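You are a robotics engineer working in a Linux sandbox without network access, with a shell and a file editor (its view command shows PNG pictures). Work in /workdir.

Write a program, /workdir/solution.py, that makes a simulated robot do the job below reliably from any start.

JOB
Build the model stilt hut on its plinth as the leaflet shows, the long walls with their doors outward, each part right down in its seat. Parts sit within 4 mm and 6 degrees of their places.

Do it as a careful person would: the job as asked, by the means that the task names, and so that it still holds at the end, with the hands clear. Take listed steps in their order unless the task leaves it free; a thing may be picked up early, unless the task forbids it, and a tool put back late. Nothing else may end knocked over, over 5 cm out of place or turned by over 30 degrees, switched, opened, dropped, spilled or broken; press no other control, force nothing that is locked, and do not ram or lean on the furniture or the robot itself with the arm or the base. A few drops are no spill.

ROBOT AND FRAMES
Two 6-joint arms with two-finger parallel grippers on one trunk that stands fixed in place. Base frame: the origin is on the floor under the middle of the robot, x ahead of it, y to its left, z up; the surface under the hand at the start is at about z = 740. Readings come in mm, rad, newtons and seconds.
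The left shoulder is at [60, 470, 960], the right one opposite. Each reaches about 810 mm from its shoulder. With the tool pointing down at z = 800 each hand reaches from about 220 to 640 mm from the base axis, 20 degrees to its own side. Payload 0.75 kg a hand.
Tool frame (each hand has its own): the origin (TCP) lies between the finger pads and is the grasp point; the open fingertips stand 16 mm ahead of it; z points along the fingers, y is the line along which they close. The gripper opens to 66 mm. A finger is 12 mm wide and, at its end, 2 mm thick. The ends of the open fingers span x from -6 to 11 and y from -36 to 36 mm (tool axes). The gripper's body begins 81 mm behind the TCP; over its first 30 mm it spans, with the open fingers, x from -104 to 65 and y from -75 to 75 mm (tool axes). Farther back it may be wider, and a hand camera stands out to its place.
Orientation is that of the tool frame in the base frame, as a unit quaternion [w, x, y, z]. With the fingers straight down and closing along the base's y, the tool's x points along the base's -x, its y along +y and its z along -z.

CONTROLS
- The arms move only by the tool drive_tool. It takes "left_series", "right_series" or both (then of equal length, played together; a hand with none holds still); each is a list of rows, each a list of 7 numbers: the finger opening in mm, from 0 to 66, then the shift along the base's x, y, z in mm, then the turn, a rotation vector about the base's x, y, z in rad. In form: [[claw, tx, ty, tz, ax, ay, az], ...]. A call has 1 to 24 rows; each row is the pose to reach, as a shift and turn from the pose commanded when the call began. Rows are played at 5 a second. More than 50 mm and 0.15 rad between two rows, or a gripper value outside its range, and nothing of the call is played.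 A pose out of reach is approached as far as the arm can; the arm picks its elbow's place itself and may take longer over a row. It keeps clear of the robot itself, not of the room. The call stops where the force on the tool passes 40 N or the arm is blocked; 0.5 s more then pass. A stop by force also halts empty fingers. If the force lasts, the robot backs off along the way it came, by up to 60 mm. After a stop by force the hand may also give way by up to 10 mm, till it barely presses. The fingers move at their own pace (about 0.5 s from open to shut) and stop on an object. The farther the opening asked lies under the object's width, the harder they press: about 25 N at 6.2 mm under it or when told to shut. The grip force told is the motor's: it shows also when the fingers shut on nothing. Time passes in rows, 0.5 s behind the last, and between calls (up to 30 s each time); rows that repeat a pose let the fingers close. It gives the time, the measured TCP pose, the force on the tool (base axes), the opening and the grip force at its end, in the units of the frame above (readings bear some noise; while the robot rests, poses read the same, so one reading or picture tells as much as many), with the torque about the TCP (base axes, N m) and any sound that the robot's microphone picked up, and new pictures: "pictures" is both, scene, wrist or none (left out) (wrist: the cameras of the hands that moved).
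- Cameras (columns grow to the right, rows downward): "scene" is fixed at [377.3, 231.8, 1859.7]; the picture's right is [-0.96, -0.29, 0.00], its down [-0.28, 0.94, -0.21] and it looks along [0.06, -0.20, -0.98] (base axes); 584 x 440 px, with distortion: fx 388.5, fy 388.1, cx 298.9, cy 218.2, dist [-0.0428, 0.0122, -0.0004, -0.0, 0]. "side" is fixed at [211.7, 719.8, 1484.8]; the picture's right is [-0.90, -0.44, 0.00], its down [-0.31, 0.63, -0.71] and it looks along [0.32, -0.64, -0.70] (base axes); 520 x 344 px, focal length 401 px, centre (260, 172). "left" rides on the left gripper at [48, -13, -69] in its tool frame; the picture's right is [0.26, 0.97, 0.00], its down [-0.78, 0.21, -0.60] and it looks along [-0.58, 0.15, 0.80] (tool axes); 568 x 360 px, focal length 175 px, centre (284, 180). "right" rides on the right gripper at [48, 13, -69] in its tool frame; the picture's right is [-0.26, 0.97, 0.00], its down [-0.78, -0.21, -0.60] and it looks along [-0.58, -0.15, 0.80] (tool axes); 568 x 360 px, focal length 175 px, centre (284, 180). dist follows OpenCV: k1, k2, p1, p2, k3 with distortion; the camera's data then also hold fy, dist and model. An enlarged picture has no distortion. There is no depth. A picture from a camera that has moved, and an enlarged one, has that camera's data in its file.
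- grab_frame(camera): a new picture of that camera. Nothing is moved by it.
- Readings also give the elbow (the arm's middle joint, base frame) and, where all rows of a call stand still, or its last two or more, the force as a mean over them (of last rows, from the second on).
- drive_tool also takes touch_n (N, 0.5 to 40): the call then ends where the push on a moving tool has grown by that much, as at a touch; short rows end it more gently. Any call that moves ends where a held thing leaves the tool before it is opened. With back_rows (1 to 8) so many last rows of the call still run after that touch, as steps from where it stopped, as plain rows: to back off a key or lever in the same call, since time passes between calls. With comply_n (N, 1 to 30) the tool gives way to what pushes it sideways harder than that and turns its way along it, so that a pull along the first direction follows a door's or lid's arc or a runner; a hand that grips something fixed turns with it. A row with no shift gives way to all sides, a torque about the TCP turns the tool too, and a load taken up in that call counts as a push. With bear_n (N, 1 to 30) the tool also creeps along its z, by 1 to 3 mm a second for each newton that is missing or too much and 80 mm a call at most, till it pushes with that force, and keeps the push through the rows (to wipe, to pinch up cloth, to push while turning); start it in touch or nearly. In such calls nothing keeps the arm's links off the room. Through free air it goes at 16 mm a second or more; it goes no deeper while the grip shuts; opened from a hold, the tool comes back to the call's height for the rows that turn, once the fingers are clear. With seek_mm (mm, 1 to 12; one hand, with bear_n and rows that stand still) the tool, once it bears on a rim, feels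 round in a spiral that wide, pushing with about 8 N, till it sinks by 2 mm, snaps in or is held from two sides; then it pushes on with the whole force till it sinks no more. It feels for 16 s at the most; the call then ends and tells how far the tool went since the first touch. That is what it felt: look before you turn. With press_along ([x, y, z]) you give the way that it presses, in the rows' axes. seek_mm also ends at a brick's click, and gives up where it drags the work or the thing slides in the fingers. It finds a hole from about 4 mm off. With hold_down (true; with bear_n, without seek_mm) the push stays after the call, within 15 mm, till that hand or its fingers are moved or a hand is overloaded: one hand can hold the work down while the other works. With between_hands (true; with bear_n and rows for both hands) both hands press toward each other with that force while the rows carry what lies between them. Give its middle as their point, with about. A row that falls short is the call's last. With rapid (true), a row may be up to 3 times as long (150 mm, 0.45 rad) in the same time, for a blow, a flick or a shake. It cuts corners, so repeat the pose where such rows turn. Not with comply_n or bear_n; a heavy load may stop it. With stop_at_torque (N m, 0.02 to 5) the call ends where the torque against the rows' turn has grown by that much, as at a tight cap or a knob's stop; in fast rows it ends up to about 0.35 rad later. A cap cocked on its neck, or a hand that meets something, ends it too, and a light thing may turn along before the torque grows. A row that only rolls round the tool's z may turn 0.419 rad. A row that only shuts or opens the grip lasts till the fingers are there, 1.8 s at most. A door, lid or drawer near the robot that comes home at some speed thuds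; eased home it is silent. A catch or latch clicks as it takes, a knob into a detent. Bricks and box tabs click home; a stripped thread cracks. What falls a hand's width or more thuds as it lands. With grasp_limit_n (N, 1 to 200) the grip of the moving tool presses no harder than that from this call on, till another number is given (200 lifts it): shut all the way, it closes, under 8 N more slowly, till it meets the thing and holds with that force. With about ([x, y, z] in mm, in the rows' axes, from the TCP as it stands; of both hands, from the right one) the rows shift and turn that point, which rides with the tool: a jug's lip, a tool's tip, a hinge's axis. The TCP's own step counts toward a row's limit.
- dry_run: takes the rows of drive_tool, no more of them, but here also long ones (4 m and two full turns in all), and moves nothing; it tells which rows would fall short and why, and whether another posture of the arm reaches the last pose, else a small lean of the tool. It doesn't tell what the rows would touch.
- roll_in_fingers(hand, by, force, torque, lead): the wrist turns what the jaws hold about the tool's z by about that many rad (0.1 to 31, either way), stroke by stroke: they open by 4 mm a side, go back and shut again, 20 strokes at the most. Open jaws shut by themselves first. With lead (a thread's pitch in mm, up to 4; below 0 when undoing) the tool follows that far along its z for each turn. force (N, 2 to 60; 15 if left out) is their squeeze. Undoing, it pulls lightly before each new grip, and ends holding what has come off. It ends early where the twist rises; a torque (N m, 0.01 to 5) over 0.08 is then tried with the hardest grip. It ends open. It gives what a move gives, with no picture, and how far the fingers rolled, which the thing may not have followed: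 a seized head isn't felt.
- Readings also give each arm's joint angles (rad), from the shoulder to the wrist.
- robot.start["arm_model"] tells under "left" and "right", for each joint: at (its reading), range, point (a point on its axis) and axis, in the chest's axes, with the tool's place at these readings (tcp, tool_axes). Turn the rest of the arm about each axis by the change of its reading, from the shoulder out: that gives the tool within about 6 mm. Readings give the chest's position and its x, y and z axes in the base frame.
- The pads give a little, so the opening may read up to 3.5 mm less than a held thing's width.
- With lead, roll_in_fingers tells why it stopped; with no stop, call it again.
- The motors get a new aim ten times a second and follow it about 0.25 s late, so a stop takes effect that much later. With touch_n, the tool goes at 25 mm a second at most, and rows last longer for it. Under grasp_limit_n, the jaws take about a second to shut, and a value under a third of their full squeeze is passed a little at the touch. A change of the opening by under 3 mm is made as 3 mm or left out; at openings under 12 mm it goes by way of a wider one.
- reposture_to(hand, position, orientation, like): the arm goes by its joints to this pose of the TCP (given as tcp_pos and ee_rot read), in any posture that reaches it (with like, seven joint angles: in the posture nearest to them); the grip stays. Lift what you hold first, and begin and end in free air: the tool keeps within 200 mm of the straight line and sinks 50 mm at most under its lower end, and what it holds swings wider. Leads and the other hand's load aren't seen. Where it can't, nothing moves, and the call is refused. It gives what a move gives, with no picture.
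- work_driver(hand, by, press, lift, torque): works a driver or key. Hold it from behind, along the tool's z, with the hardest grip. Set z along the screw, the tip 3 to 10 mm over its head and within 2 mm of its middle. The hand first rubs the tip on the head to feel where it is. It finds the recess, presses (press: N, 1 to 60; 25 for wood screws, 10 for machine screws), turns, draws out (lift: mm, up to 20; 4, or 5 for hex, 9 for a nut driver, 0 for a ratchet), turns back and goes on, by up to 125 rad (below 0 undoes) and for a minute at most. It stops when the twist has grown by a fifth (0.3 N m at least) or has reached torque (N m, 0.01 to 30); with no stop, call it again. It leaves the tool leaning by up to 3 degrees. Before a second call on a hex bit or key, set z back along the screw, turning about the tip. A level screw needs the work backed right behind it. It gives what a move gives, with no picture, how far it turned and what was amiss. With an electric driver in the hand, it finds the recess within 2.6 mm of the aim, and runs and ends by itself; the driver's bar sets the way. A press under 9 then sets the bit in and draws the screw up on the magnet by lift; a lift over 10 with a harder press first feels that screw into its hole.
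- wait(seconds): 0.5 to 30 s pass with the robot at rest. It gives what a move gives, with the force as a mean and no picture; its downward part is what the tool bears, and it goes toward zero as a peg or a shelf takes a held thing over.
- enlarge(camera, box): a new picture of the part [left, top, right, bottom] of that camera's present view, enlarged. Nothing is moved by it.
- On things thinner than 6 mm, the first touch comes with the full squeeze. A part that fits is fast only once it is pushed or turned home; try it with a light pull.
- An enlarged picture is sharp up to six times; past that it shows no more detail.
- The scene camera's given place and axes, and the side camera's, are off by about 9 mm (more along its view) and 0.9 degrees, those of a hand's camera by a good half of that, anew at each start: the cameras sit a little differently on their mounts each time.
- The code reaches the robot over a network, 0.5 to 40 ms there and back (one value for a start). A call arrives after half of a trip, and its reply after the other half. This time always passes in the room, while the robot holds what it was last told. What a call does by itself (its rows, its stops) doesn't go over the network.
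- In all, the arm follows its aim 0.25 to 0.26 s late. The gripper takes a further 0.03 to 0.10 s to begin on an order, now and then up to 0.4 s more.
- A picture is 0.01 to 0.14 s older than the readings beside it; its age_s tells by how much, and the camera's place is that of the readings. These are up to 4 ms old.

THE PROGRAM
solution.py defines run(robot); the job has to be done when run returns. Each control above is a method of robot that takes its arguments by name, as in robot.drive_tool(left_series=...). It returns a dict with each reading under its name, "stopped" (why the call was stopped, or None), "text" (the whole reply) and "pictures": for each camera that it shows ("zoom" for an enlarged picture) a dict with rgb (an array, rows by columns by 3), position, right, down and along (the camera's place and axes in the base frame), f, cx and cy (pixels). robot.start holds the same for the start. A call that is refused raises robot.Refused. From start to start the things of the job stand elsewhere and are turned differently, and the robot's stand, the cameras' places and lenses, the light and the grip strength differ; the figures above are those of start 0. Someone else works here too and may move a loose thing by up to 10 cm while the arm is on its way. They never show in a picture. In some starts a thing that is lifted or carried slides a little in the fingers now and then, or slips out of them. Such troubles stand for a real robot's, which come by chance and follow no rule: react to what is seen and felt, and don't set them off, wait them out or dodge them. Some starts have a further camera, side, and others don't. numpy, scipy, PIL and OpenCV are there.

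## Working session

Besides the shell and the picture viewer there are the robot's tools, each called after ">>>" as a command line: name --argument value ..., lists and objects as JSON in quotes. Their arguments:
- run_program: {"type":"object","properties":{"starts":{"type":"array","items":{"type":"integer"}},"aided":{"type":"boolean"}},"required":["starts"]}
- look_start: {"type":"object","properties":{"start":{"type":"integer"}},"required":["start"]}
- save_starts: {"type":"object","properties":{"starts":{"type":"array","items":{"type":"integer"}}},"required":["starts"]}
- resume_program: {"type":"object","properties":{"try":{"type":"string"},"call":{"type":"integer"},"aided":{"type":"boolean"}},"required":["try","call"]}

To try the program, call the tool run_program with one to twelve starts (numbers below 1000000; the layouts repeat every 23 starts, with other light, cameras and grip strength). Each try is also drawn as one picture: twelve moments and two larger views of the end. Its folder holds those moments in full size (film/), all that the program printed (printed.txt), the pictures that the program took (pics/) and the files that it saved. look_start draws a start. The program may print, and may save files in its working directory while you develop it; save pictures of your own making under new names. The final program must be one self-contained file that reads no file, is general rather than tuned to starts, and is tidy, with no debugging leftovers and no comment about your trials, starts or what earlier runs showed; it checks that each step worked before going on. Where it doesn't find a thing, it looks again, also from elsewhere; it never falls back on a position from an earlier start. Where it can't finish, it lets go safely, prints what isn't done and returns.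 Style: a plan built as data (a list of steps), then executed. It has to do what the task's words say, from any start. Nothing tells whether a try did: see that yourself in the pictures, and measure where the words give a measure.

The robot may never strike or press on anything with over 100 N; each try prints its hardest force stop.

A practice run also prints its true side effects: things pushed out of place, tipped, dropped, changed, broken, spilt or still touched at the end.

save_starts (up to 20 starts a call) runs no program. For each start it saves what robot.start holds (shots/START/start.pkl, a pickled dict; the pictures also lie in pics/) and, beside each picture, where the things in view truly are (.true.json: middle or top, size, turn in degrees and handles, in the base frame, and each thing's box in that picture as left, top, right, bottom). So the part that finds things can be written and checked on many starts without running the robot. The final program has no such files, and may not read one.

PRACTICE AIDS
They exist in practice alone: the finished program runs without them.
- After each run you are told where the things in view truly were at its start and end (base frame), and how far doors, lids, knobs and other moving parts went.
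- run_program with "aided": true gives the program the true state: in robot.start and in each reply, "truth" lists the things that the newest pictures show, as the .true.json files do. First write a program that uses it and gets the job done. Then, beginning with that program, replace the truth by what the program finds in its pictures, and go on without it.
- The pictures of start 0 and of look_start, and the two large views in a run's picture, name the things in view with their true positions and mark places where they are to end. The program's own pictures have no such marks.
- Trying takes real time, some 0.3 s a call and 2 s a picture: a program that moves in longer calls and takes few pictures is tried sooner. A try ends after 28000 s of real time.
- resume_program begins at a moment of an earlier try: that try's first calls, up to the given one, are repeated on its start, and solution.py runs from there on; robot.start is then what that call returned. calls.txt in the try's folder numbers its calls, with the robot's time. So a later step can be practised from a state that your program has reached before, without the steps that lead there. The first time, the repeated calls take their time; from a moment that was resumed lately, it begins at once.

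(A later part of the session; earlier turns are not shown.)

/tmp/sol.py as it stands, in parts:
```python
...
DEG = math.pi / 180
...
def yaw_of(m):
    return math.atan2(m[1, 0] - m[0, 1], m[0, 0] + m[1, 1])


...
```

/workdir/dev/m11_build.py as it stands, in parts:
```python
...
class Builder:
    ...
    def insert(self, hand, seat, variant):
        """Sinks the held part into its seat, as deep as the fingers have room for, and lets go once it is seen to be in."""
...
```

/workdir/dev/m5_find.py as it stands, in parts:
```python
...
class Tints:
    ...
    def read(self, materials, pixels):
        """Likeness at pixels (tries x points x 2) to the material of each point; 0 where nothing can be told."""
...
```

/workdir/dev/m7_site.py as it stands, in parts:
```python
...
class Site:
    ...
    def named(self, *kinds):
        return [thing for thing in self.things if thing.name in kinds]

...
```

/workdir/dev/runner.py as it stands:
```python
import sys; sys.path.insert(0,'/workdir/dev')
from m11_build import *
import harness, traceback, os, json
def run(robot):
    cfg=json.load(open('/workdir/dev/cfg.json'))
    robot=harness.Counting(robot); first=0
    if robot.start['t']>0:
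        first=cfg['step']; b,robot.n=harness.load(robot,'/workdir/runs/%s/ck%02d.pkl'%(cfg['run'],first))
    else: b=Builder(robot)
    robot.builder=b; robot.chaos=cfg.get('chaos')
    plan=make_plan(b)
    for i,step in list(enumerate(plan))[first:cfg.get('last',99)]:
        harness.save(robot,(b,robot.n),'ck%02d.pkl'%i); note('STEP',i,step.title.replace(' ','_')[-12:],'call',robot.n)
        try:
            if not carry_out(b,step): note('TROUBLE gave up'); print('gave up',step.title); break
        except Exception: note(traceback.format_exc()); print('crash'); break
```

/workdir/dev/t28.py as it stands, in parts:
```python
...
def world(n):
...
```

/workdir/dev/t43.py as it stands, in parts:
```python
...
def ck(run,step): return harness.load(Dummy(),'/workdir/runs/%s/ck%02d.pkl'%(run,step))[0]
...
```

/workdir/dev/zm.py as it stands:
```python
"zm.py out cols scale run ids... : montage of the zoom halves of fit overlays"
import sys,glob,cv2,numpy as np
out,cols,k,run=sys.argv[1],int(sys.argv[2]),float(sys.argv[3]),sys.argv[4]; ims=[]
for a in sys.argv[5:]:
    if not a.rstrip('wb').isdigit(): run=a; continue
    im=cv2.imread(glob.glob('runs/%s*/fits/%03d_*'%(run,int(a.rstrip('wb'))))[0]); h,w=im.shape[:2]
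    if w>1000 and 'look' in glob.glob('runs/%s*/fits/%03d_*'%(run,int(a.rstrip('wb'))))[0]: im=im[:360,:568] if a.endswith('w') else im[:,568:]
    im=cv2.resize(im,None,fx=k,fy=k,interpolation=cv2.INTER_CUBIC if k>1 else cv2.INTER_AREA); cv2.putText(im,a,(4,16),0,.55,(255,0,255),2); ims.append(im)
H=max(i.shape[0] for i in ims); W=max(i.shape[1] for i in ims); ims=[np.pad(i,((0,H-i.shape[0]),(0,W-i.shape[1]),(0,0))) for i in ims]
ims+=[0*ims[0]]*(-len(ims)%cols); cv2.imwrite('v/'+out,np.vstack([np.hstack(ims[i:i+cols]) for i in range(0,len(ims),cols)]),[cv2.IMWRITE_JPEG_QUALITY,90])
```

```bash
cd /workdir && cp dev/runner.py solution.py && cat dev/tracing.py dev/t43.py | head -70; grep -n "deck" runs/051_start108/log.txt | grep -v each | cut -c1-200 | sed -n 1,400p | grep -n -i "examine\|look deck\|^[0-9]*:deck\|RELAY" | cut -c1-190 | head -70
```

```text
import numpy as np, cv2, os, time
np.set_printoptions(suppress=True,precision=2,linewidth=200)
_out=None; count=[0]; T0=time.time(); quiet=[False]
def note(*a):
    global _out
    if quiet[0]: print(*a); return
    if _out is None: _out=open('log.txt','w')
    print(*[round(float(x),2) if isinstance(x,(float,np.floating)) else x for x in a],file=_out,flush=True)
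def draw(o,k):
    im=cv2.resize(o.shot.rgb,None,fx=k,fy=k,interpolation=cv2.INTER_CUBIC).copy()
    for p,f,s in zip(o.pixel,getattr(o,'found',np.ones(len(o.body))),o.signed):
        c=((0,255,0) if s else (0,255,255)) if f>.5 else ((255,0,0) if s else (255,0,255)); q=(p+.5)*k-.5
        cv2.circle(im,(int(round(q[0]*8)),int(round(q[1]*8))),6,c,-1,shift=3)
    return im
def show(name,fit):
    os.makedirs('fits',exist_ok=True); count[0]+=1
    ims=[draw(o,1) for o in fit.outlines]
    if not ims: return
    h=max(i.shape[0] for i in ims); im=np.hstack([np.pad(i,((0,h-i.shape[0]),(0,0),(0,0))) for i in ims])
    cv2.imwrite('fits/%03d_%s.jpg'%(count[0],name),im[...,::-1],[cv2.IMWRITE_JPEG_QUALITY,92]); note('  #%d %s t%d'%(count[0],name,time.time()-T0))
"load a checkpoint offline"
import sys,time; sys.path.insert(0,'/workdir/dev')
from m11_build import *
import harness,tracing; tracing.quiet[0]=True
class Dummy:
    class Refused(Exception): pass
def ck(run,step): return harness.load(Dummy(),'/workdir/runs/%s/ck%02d.pkl'%(run,step))[0]
def top(b,name,extra=()):
    k=1.0; im=np.full((760,1400,3),255,np.uint8); P=lambda p:np.c_[700-p[:,1],900-p[:,0]].astype(np.int32)
    for t in [b.site.table]+sorted(b.site.things,key=lambda t:t.middle[2])+list(extra):
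        h=cv2.convexHull(P(t.corners)); c=PALETTE[t.shape.solids[0].material][::-1].tolist()
        if t in extra: cv2.polylines(im,[h],True,(255,0,255),1)
        else: cv2.fillConvexPoly(im,h,c); cv2.polylines(im,[h],True,(0,0,0),1)
    cv2.imwrite('/workdir/v/'+name,im)
if __name__=='__main__':
    b=ck('044_start46',12); p=b.planner; s=b.site
    print(s.table.world[:3,3],yaw_of(s.table.world)/DEG,s.plinth.world[:3,3])
    seat=b.in_order(b.stages)[0]; part=s.named('deck')[0]; relief=b.hands[0].relief(part)
    fin=p.finals(seat,relief)
    for h,g in fin.items(): print(h.name,g.costs,[round(lean_of(-t)/DEG) for t in g.tools])
    pl=p.free_places(part,STANDING); print(len(pl))
    takes={h:g.varied() for h,g in p.takes(part,STANDING,relief,False).items()}
    a=p.best_at(pl,relief,takes)[0]; c=p.best_at(pl,relief,fin)[0]; ok=np.isfinite(a+c); print(np.isfinite(a).sum(),np.isfinite(c).sum(),ok.sum(),np.sort((a+c)[ok])[:20])
    top(b,'a.png',[Body('deck',part.shape,m) for m in pl[ok][:40]])
1:6:deck [(1.92, 477, 333, 748, 0, 'r'), (1.91, 477, 333, 748, 0, 'r'), (1.85, 498, 466, 748, 0, 'r'), (1.03, 437, 341, 748, 0, 'r')]
2:335:== RELAY deck left cost 5.36 tilt 0.0 at [ 2.   0.  17.2]   t 335.8
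3:339:  look deck [  0.97 417.88] vote 0.98 all [  0.94 540.8 ] bias [-0.41 -0.91 -0.1   0.15  0.19 -0.15] sd [0.85 0.75 0.05 0.05 0.05 0.26]
4:346:  look deck [  0.97 413.28] vote 0.97 all [  0.93 461.28] bias [-0.32 -1.08 -0.07 -0.    0.18 -0.16] sd [0.76 0.7  0.05 0.05 0.05 0.26]
5:356:  look deck [  0.96 413.48] vote 0.98 all [  0.93 204.04] bias [ 0.15  0.54  0.19  0.07  0.05 -0.11] sd [0.14 0.05 0.15 0.44 0.17 0.08]
6:362:  look deck [  0.97 412.48] vote 0.98 all [  0.94 207.92] bias [ 0.06  0.58 -0.04  0.08 -0.04 -0.12] sd [0.1  0.04 0.12 0.37 0.13 0.06]
7:373:  look deck [  0.98 403.  ] vote 0.98 all [  0.98 242.96] bias [ 0.18  0.47  0.15  0.06 -0.   -0.13] sd [0.88 0.84 0.05 0.05 0.05 0.26]
10:758:  look deck [  0.98 401.76] vote 0.96 all [  0.93 177.  ] bias [ 0.27 -0.34 -0.25 -0.15  0.09 -0.11] sd [1.05 1.02 0.05 0.05 0.05 0.3 ]
11:768:  look deck [  0.98 427.4 ] vote 0.96 all [  0.97 182.6 ] bias [ 0.33 -0.36 -0.24 -0.2   0.06 -0.14] sd [0.87 0.85 0.05 0.05 0.05 0.3 ]
14:778:deck [(1.88, 586, 516, 748, 0, 'r'), (1.71, 585, 506, 766, 4, 'T'), (1.62, 586, 513, 748, 164, 'r')]
16:784:  look deck [  0.97 420.68] vote 0.97 all [  0.93 169.68] bias [ 0.27 -0.1  -0.36 -0.14  0.03 -0.09] sd [1.05 1.02 0.05 0.05 0.05 0.3 ]
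17:791:  look deck [  0.98 424.4 ] vote 0.96 all [  0.91 177.96] bias [ 0.16 -0.07 -0.28 -0.18  0.01 -0.13] sd [0.87 0.85 0.05 0.05 0.05 0.3 ]
20:802:deck [(1.57, 560, 249, 769, 90, 'T'), (1.55, 566, 253, 771, 90, 'T'), (1.28, 555, 228, 836, 93, 'T')]
21:804:== examine deck [565.9  253.81 769.06]
22:809:  look deck [  0.8  403.52] vote 0.91 all [  0.77 339.32] bias [ 0.34 -0.41 -0.8  -0.24 -0.08 -0.13] sd [0.88 0.05 0.89 0.05 0.25 0.05]
24:814:  look deck [  0.98 404.92] vote 0.97 all [0. 0.] bias [ 0.1   0.04 -0.    0.    0.02  0.01] sd [1.21 1.2  0.05 0.05 0.05 0.31]
25:823:  look deck [  0.98 403.44] vote 0.98 all [0. 0.] bias [ 0.13  0.11  0.08 -0.02 -0.01 -0.01] sd [0.95 0.95 0.05 0.05 0.05 0.3 ]
28:835:deck [(1.82, 504, 468, 748, 0, 'r'), (1.75, 504, 463, 749, 179, 'T'), (1.75, 504, 466, 752, 1, 'T')]
30:841:  look deck [  0.98 397.4 ] vote 0.96 all [  0.89 118.52] bias [ 0.21 -0.37 -0.45  0.01  0.11  0.04] sd [1.   0.98 0.05 0.05 0.05 0.26]
31:848:  look deck [  0.98 426.84] vote 0.97 all [ 0.89 90.56] bias [ 0.12 -0.45 -0.39 -0.05  0.11 -0.05] sd [0.84 0.86 0.05 0.05 0.05 0.27]
34:859:deck [(0.93, 481, 31, 772, 164, 'r'), (0.92, 846, -345, 766, 138, 'T'), (0.86, 480, 18, 834, 164, 'r')]
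35:861:== examine deck [481.95  29.43 779.28]
36:866:  look deck [  0.17 234.72] vote -0.56 all [  0.6  789.92] bias [0. 0. 0. 0. 0. 0.] sd [0.89 0.76 0.22 0.05 0.09 0.29]
37:868:deck [(1.03, 480, 19, 833, 0, 'r'), (0.93, 481, 31, 772, 164, 'r'), (0.92, 846, -345, 766, 138, 'T')]
38:870:== examine deck [479.65  19.09 825.73]
39:875:  look deck [  0.89 258.32] vote 0.94 all [  0.92 888.64] bias [ 0.21 -0.01 -0.03  0.03 -0.16  0.07] sd [0.79 0.65 0.49 0.85 0.4  0.21]
41:880:  look deck [  0.91 375.72] vote 0.95 all [  0.92 692.96] bias [ 0.71  0.21  0.03  0.   -0.07 -0.02] sd [0.74 0.67 0.24 0.05 0.08 0.2 ]
42:889:  look deck [  0.93 300.88] vote 0.96 all [  0.92 653.16] bias [ 0.59  0.26  0.08 -0.04 -0.19 -0.03] sd [0.67 0.61 0.22 0.05 0.08 0.2 ]
45:902:deck [(1.33, 481, 17, 834, 164, 'r'), (1.21, 483, 30, 772, 164, 'r'), (1.17, 550, 50, 830, 92, 'T')]
46:904:== RELAY deck right cost 24.42 tilt 123.46 at [-37.28   0.    -5.2 ]  FROM 163 TO 77 t 1009.9
47:909:  look deck [  0.78 294.12] vote 0.97 all [  0.97 187.56] bias [-0.   -0.27  0.23  0.01  0.04  0.07] sd [0.76 0.78 0.31 0.42 0.21 0.25]
48:917:  look deck [  0.81 287.96] vote 0.96 all [  0.98 107.56] bias [ 0.26 -0.18  0.5  -0.01  0.09  0.1 ] sd [0.78 0.74 0.05 0.05 0.05 0.28]
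49:930:  look deck [  0.69 511.44] vote 0.75 all [  0.79 314.44] bias [ 0.6   0.02 -0.07 -0.14  0.01 -0.06] sd [0.06 0.25 0.09 0.06 0.06 0.2 ]
50:938:  look deck [  0.65 513.44] vote 0.75 all [  0.8  354.84] bias [ 0.49 -0.3  -0.37 -0.18  0.08 -0.07] sd [0.05 0.19 0.08 0.05 0.06 0.15]
51:951:  look deck [  0.95 332.2 ] vote 0.94 all [  0.86 623.72] bias [ 0.28 -0.15  0.04 -0.21  0.19 -0.18] sd [0.68 0.66 1.1  1.66 0.8  0.23]
53:956:  look deck [  0.95 394.68] vote 0.97 all [  0.85 445.2 ] bias [ 0.25  0.16  0.06  0.01  0.22 -0.13] sd [0.7  0.68 0.05 0.05 0.05 0.21]
54:963:  look deck [  0.95 395.  ] vote 0.97 all [  0.86 343.4 ] bias [ 0.21  0.18  0.23  0.    0.33 -0.14] sd [0.68 0.65 0.05 0.05 0.05 0.21]
55:975:  look deck [  0.91 299.6 ] vote 0.95 all [  0.91 422.52] bias [ 0.07  0.47 -0.49  0.29 -0.18  0.12] sd [0.23 0.04 0.16 0.53 0.25 0.1 ]
56:983:  look deck [  0.82 236.76] vote 0.96 all [  0.92 497.48] bias [ 0.    0.44  0.26  0.33 -0.21  0.13] sd [0.17 0.04 0.14 0.48 0.19 0.09]
57:1001:  look deck [  0.89 238.2 ] vote 0.95 all [  0.9  431.44] bias [-0.51  0.86  0.39  0.47 -0.02  0.26] sd [0.21 0.05 0.16 0.48 0.22 0.1 ]
58:1009:  look deck [  0.82 187.08] vote 0.95 all [  0.93 557.92] bias [-0.13  0.42  0.44  0.37 -0.14  0.17] sd [0.35 0.23 0.37 0.84 0.37 0.17]
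61:1039:deck [(1.79, 570, 273, 748, 164, 'r'), (1.72, 569, 275, 748, 0, 'r'), (1.65, 568, 269, 764, 6, 'T')]
63:1155:  look deck [  0.98 286.  ] vote 0.95 all [  0.85 111.68] bias [ 0.28 -0.5  -0.67  0.06  0.06 -0.06] sd [1.1  1.13 1.04 1.26 0.43 0.31]
65:1168:== RELAY deck left cost 26.87 tilt 129.48 at [-47.28   0.    -9.18]  FROM 179 TO 77 t 1291.8
66:1173:  look deck [  0.86 361.04] vote 0.98 all [  0.86 148.2 ] bias [ 0.4   0.48 -0.17 -0.29  0.27  0.04] sd [1.08 0.9  0.65 0.28 0.24 0.24]
67:1181:  look deck [  0.84 378.32] vote 0.96 all [ 0.89 89.84] bias [ 0.65  0.49 -0.27 -0.16  0.2   0.1 ] sd [0.89 0.81 0.05 0.05 0.05 0.28]
68:1191:  look deck [  0.76 344.16] vote 0.6 all [  0.93 238.2 ] bias [ 0.14  0.31  0.46 -0.08  0.   -0.  ] sd [0.13 0.29 0.13 0.1  0.09 0.23]
69:1199:  look deck [  0.73 357.24] vote 0.69 all [  0.92 218.44] bias [ 0.08  0.23  0.37 -0.06 -0.06 -0.02] sd [0.1  0.22 0.1  0.08 0.07 0.17]
70:1209:  look deck [  0.93 317.28] vote 0.95 all [  0.87 364.48] bias [ 0.    0.3   0.62 -0.14 -0.   -0.07] sd [0.97 1.   1.21 3.35 1.07 0.29]
72:1214:  look deck [  0.96 404.72] vote 0.97 all [  0.88 262.88] bias [ 0.11 -0.36  0.63 -0.06 -0.03 -0.06] sd [0.92 0.89 0.06 0.05 0.05 0.28]
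73:1221:  look deck [  0.97 412.48] vote 0.98 all [  0.86 273.44] bias [ 0.18 -0.75  0.61 -0.08  0.04 -0.1 ] sd [0.79 0.77 0.05 0.05 0.05 0.27]
74:1232:  look deck [  0.93 296.52] vote 0.94 all [  0.92 467.04] bias [-0.36  0.48 -0.55  0.02 -0.16  0.11] sd [0.15 0.05 0.17 0.48 0.23 0.09]
75:1239:  look deck [  0.92 210.  ] vote 0.95 all [  0.9  342.32] bias [ 0.06  0.7  -0.65  0.05 -0.28  0.14] sd [0.11 0.04 0.14 0.43 0.19 0.07]
76:1251:  look deck [  0.96 203.56] vote 0.96 all [  0.88 320.72] bias [-0.11  0.72 -0.38  0.19 -0.22  0.2 ] sd [0.13 0.06 0.2  0.43 0.28 0.1 ]
77:1259:  look deck [  0.88 143.76] vote 0.95 all [  0.88 438.48] bias [-0.08  0.47 -0.19  0.1  -0.26  0.15] sd [0.4  0.25 0.47 0.9  0.54 0.18]
```

```bash
cd /workdir && for l in 768 791 880 909 917 956 963 1155 1181 1221; do sed -n "$((l-4)),${l}p" runs/051_start108/log.txt | grep -o "#[0-9]*" | tail -1; done | tr -d '#' | xargs python3 dev/zm.py a.jpg 4 0.62 051_start108
```

```text
(no output)
```

View /workdir/v/a.jpg

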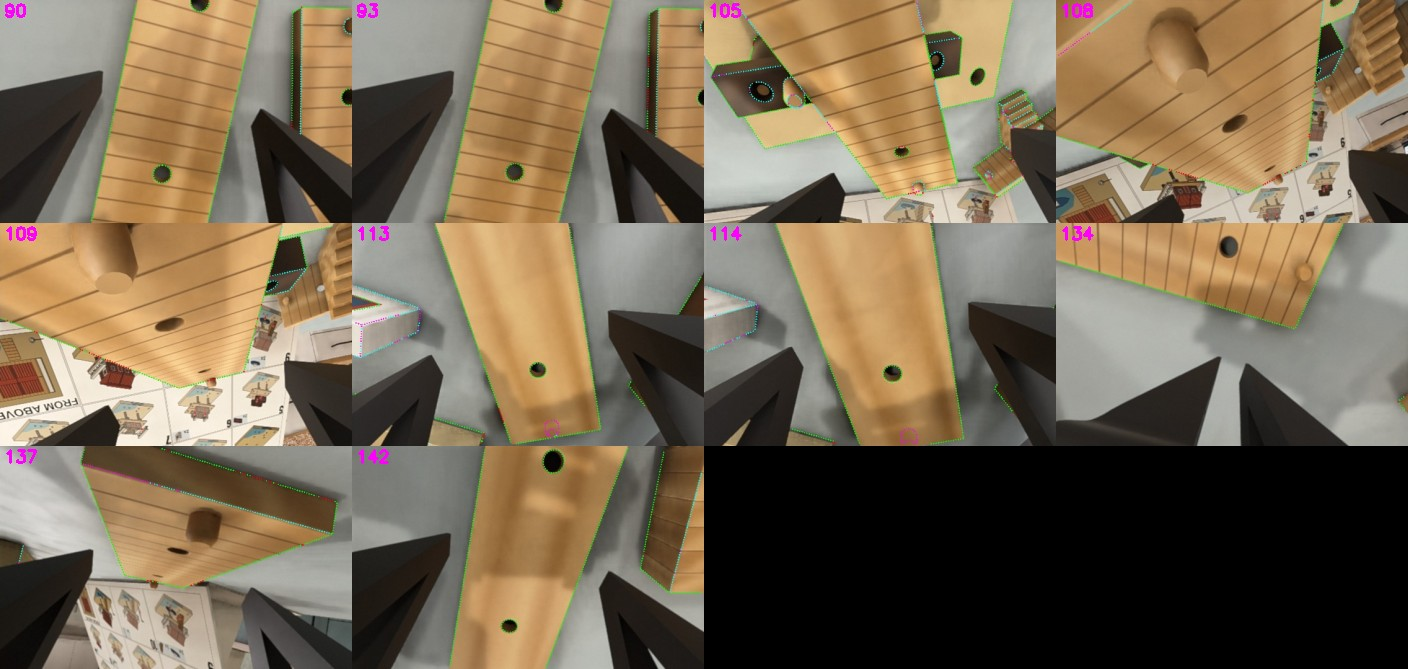

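```bash
cd /workdir && cat > dev/t60.py <<'E'
import glob,re,sys
for f in sorted(glob.glob('runs/0[45]*/log.txt')):
    L=open(f).read().split('\n')
    for i,l in enumerate(L):
        if l.startswith('== examine'):
            j=next((k for k in range(i+1,min(i+12,len(L))) if L[k].startswith('  look') or L[k].startswith('==')),None)
            if j is None or not L[j].startswith('  look'): continue
            ref=L[j+1].startswith('  refuted')
            nxt=next((L[k] for k in range(j+1,len(L)) if L[k].startswith(('TROUBLE','  gripped'))),'')
            m=re.match(r'  look (\w+) \[ *([\d.]+) +([\d.]+) *\] vote (\S+)',L[j])
            if m and not ref: print(f.split('/')[1][:13],re.sub(r'\.\d*','',l[11:]),m.group(2),m.group(3),m.group(4),'#',L[j-2].split()[0] if '#' in L[j-2] else '',nxt[:40])
E
python3 dev/t60.py | sed -E 's/ +/ /g' | tail -90
```

```text
046_start65 end [ 540 -346 740 ] 0.94 118.08 -0.14 # #159 gripped 12.8 13.9 [ 1.2 0.4 3.64 
046_start65 flag [ 482 -463 740 ] 0.82 139.32 0.41 # #174 gripped 17.0 17.9 [-0.06 0.05 1.14 -
046_start65 railing [778 495 771 ] 0.55 135.56 0.0 # #181 gripped 17.0 17.9 [-0.06 0.05 1.14 -
046_start65 railing [ 626 -508 771 ] 0.65 154.2 0.0 # #257 TROUBLE no part can be brought to the pl
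048_start1002 end [ 505 -331 740 ] 0.9 112.52 -0.23 # #17 gripped 13.0 13.9 [ 0.64 -0.73 -0.09 -
048_start1010 flag [369 330 740 ] 0.88 132.92 0.45 # #17 gripped 7.6 8.0 [ 0.77 0.03 -0.64 -0.
048_start1010 wall [ 474 -148 740 ] 0.89 472.24 0.82 # #90 gripped 14.6 14.1 [ 0.48 -0.23 -0.24 
048_start65 end [ 492 -359 740 ] 0.92 103.08 -0.24 # #17 gripped 13.0 14.1 [ 0.41 -0.1 1.14 -
048_start65 flag [ 327 -132 740 ] 0.83 140.12 0.45 # #18 gripped 13.0 14.1 [ 0.41 -0.1 1.14 -
048_start65 stilt [340 -0 743] 0.89 94.16 0.02 # #31 gripped 13.0 14.1 [-1.14 -1.03 0.36 
048_start65 stilt [332 -46 743] 0.77 90.16 0.02 # #32 gripped 13.0 14.1 [-1.14 -1.03 0.36 
048_start65 stilt [325 2 743] 0.78 91. 0.0 # #41 gripped 50.5 43.08 [ 1.69 -0.49 2.72 
048_start65 stilt [348 90 744] 0.76 104.32 0.4 # #42 gripped 50.5 43.08 [ 1.69 -0.49 2.72 
048_start65 stilt [325 0 743] 0.93 86.48 0.0 # #46 gripped 50.5 43.08 [-0.59 0.99 2.02 
048_start65 stilt [337 45 744] 0.93 99.48 0.36 # #47 gripped 50.5 43.08 [-0.59 0.99 2.02 
048_start65 stilt [348 91 743] 0.91 91.04 0.05 # #48 gripped 50.5 43.08 [-0.59 0.99 2.02 
048_start65 stilt [325 1 743] 0.9 98.12 0.14 # #52 gripped 50.5 43.08 [-2.79 -0.69 2.39 
048_start65 stilt [336 46 743] 0.88 81. 0.0 # #53 gripped 50.5 43.08 [-2.79 -0.69 2.39 
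048_start65 stilt [348 91 743] 0.92 88.64 0.0 # #54 gripped 50.5 43.08 [-2.79 -0.69 2.39 
048_start65 stilt [325 2 743] 0.94 90.36 0.0 # #58 gripped 50.5 43.08 [-0.62 -0.66 1.48 
048_start65 stilt [337 46 743 ] 0.94 115.88 0.0 # #59 gripped 50.5 43.08 [-0.62 -0.66 1.48 
048_start65 stilt [348 90 743] 0.91 98.52 0.25 # #60 gripped 50.5 43.08 [-0.62 -0.66 1.48 
048_start65 stilt [325 1 743] 0.94 125.12 0.54 # #64 gripped 42.0 43.08 [ 0.37 0.82 0.61 
048_start65 stilt [337 45 743 ] 0.93 115.72 0.0 # #65 gripped 42.0 43.08 [ 0.37 0.82 0.61 
048_start65 stilt [348 90 743] 0.93 119.24 0.53 # #66 gripped 42.0 43.08 [ 0.37 0.82 0.61 
048_start68 roof [ 563 -173 740 ] 0.94 336.2 0.96 # #159 gripped 13.1 13.6 [-0.05 0.27 0. 
051_start104 railing [ 468 -205 795 ] 0.81 190. 0.41 # #143 gripped 10.9 11.7 [ 0.97 -0.31 0.91 -
051_start104 railing [ 551 -170 769] 0.79 474.4 0.8 # #147 gripped 31.4 31.8 [ 0.88 0.14 0.66 -
051_start106 end [ 394 -248 740 ] 0.89 101.44 -0.22 # #17 gripped 12.5 13.9 [ 1.53 -0.12 2.77 -
051_start107 flag [324 -44 740 ] 0.92 141.64 0.25 # #17 gripped 12.4 13.8 [ 0.32 -0.06 0.99 
051_start107 stilt [348 82 746] 0.95 110.96 0.47 # #86 gripped 10.4 13.9 [ 1.02 0.34 3.26 -
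051_start107 deck [439 308 771] 0.85 453.28 0.93 # #136 gripped 54.8 56.3 [ 0.31 0.18 0.83 
051_start107 end [ 457 -115 843] 0.98 183.52 0.74 # #210 TROUBLE the back long wall isn't right i
051_start107 wall [ 830 -597 745] 0.76 230.08 0.38 # #220 TROUBLE the front long wall isn't right 
051_start107 end [ 517 -123 875] 0.8 257.04 0.62 # #238 TROUBLE the back deck board isn't right 
051_start107 end [ 518 -120 871 ] 0.82 230.08 0.65 # #253 TROUBLE the front deck board isn't right
051_start107 end [ 518 -120 871] 0.85 261.4 0.67 # #280 TROUBLE the front deck board isn't right
051_start107 deck [442 -79 831] 0.88 453.6 0.88 # #313 TROUBLE the left beam isn't right in its
051_start107 end [ 519 -120 871] 0.84 245.68 0.71 # #314 TROUBLE the left beam isn't right in its
051_start107 deck [ 815 -528 804] 0.84 258.08 0.3 # #316 TROUBLE the left beam isn't right in its
051_start107 end [ 519 -121 871] 0.79 287.96 0.71 # #319 TROUBLE the left beam isn't right in its
051_start107 deck [ 818 -525 804] 0.87 304.64 0.41 # #320 TROUBLE the left beam isn't right in its
051_start107 end [ 518 -120 871] 0.83 226.96 0.68 # #328 TROUBLE the back left stilt isn't right 
051_start107 deck [ 818 -524 804] 0.87 292.56 0.38 # #329 TROUBLE the back left stilt isn't right 
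051_start107 end [ 518 -121 871] 0.79 310. 0.66 # #331 TROUBLE the back left stilt isn't right 
051_start107 deck [ 818 -522 804] 0.87 295.6 0.42 # #332 TROUBLE the back left stilt isn't right 
051_start108 deck [565 253 769] 0.8 403.52 0.91 # #95 gripped 54.9 56.3 [-0.66 0.15 0.84 
051_start108 deck [479 19 825] 0.89 258.32 0.94 # #104 gripped 54.9 56.3 [ 0.97 -1.18 2.71 
051_start108 flag [306 447 740 ] 0.87 116.48 0.16 # #125 gripped 42.3 43.08 [ 1.28 -1.2 0.15 
051_start108 roof [602 -24 784] 0.87 319.92 0.95 # #217 gripped 55.4 55.7 [-1.11 0.35 0.56 -
051_start109 railing [ 443 -254 740 ] 0.85 187.48 -0.13 # #17 gripped 12.7 13.9 [ 0.39 -0.59 0.78 -
051_start109 railing [ 442 -392 740 ] 0.85 196.92 -0.2 # #18 gripped 12.7 13.9 [ 0.39 -0.59 0.78 -
051_start109 end [ 510 -137 740 ] 0.94 130.96 -0.17 # #19 gripped 12.7 13.9 [ 0.39 -0.59 0.78 -
051_start109 beam [ 812 -461 751] 0.78 213.92 0.52 # #47 gripped 17.0 17.9 [ 0.95 -0.26 0.47 
051_start109 beam [ 811 -461 751] 0.73 207.64 0.51 # #51 TROUBLE the beam isn't where it was
051_start109 beam [ 582 -519 748] 0.77 275.24 -0.02 # #63 TROUBLE the beam isn't where it was
051_start109 beam [ 818 -407 748] 0.74 202.36 0.43 # #77 gripped 10.8 11.7 [-0.7 -0.14 0.43 -
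051_start109 railing [ 400 -220 740 ] 0.82 178.2 -0.05 # #109 gripped 29.2 30.0 [-1.47 -1.07 -0.92 
051_start109 beam [ 815 -403 748] 0.76 202.72 0.37 # #110 gripped 29.2 30.0 [-1.47 -1.07 -0.92 
051_start109 beam [603 178 769] 0.8 408. 0.8 # #134 gripped 29.2 30.0 [-1.47 -1.07 -0.92 
051_start109 railing [ 400 -220 740] 0.89 208.76 0.0 # #147 TROUBLE there is no room to take the bea
051_start109 beam [ 815 -402 748] 0.77 195.88 0.5 # #148 TROUBLE there is no room to take the bea
051_start109 beam [612 144 748] 0.83 375.56 0.7 # #149 TROUBLE there is no room to take the bea
051_start109 railing [ 400 -221 740] 0.92 202.88 0.0 # #152 TROUBLE there is no room to take the bea
051_start109 beam [ 815 -401 748] 0.82 201.44 0.49 # #153 TROUBLE there is no room to take the bea
051_start109 railing [ 400 -221 740] 0.9 201.2 0.0 # #156 TROUBLE there is no room to take the bea
051_start109 beam [ 814 -400 749] 0.79 206.4 0.52 # #157 TROUBLE there is no room to take the bea
051_start109 railing [ 400 -221 740] 0.88 174.72 0.0 # #160 TROUBLE the fingers don't get down to th
051_start109 beam [ 813 -403 749] 0.73 210.4 0.54 # #161 TROUBLE the fingers don't get down to th
051_start109 beam [ 812 -454 751] 0.73 218.64 0.49 # #167 TROUBLE the fingers don't get down to th
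051_start92 end [ 504 -160 740 ] 0.93 116.8 -0.32 # #17 gripped 7.6 8.0 [-1.26 0.2 1.33 0.
051_start92 flag [305 248 740 ] 0.83 125.6 0.43 # #18 gripped 7.6 8.0 [-1.26 0.2 1.33 0.
051_start92 end [ 504 -159 740 ] 0.8 111.4 -0.24 # #22 gripped 29.4 30.0 [ 1.5 0.4 0.6 -
051_start92 end [ 505 -160 740 ] 0.89 105.2 -0.22 # #43 gripped 12.9 13.9 [ 0.62 0.66 0.5 -
051_start92 end [ 504 -159 740 ] 0.85 111.12 -0.2 # #80 gripped 12.6 13.9 [-0.23 0.45 -0.13 -
051_start92 stilt [378 154 764] 0.86 184.92 0.33 # #88 gripped 12.6 13.9 [-0.23 0.45 -0.13 -
051_start92 end [ 505 -159 740 ] 0.9 117.72 -0.19 # #104 gripped 17.1 17.9 [-0.35 -1.56 0.87 -
051_start92 end [ 504 -159 740 ] 0.74 109.32 -0.25 # #108 gripped 17.1 17.9 [ 1.45 0.29 0.74 
051_start92 end [ 505 -160 740] 0.89 110.96 -0.22 # #118 gripped 55.4 56.3 [ 0.55 -0.37 -0.42 -
051_start92 end [ 504 -159 740 ] 0.92 116. -0.28 # #122 gripped 55.4 56.3 [-0.13 1.15 0.08 
051_start92 end [ 504 -159 740 ] 0.77 133.92 -0.31 # #126 gripped 55.4 56.3 [ 0.88 0.29 -0.5 
051_start92 end [ 504 -158 740 ] 0.88 116.32 -0.28 # #136 gripped 55.2 56.3 [-1.72 0.14 0.89 
051_start92 end [ 504 -159 740 ] 0.89 134.04 -0.28 # #140 gripped 55.2 56.3 [-0.12 -0.23 -0.51 
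051_start92 deck [590 159 770] 0.95 346.28 0.98 # #141 gripped 55.2 56.3 [-0.12 -0.23 -0.51 
051_start92 end [ 504 -160 740 ] 0.77 109.16 -0.24 # #145 gripped 55.2 56.3 [-0.56 0.25 -0.1 -
051_start92 railing [364 43 741] 0.86 194.76 -0.11 # #184 gripped 11.2 11.7 [ 0.3 -0.08 0.58 
051_start92 railing [492 -64 745] 0.83 284.96 0.37 # #200 TROUBLE the railing isn't where it was
051_start92 railing [513 -71 750] 0.76 321.24 0.86 # #215 gripped 10.9 11.7 [-2.26 -0.16 2.92 
051_start92 railing [564 150 795] 0.73 130.24 0.0 # #234 TROUBLE the right end wall isn't right i
051_start92 wall [624 121 789] 0.86 348.44 0.96 # #317 TROUBLE the front long wall isn't right 
```

```bash
cd /workdir && python3 - <<'E'
import cv2,glob,numpy as np
ims=[]
for r in ['051_start109','051_start107','051_start108','048_start65']:
    f=sorted(glob.glob('runs/%s/fits/*survey*'%r))[0]; im=cv2.imread(f); print(im.shape); ims.append(cv2.resize(im,(700,int(700*im.shape[0]/im.shape[1])),interpolation=cv2.INTER_AREA))
H=max(i.shape[0] for i in ims); ims=[np.pad(i,((0,H-i.shape[0]),(0,0),(0,0))) for i in ims]
cv2.imwrite('v/a.jpg',np.vstack([np.hstack(ims[:2]),np.hstack(ims[2:])]))
E
python3 - <<'E'
import sys; sys.path.insert(0,'/workdir/dev')
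from t43 import *
for r in ['051_start109','051_start107','051_start108','048_start65']:
    b=ck(r,4); print(r,b.site.table.world[:3,3],yaw_of(b.site.table.world)/DEG, b.site.named('leaflet')[0].world[:3,3])
E
```

```text
(1279, 1324, 3)
(1104, 1457, 3)
(1449, 1636, 3)
(1556, 1677, 3)
051_start109 [525.19  76.2  740.  ] -0.01657572459436493 [617.35  47.43 740.  ]
051_start107 [ 529.64 -111.74  740.  ] 0.14655725806897815 [ 616.89 -158.52  739.99]
051_start108 [547.04  35.57 740.  ] -0.28032475881056956 [647.99  35.35 740.01]
048_start65 [ 577.01 -113.99  740.  ] 0.7083947953195868 [ 673.66 -104.74  740.  ]
```

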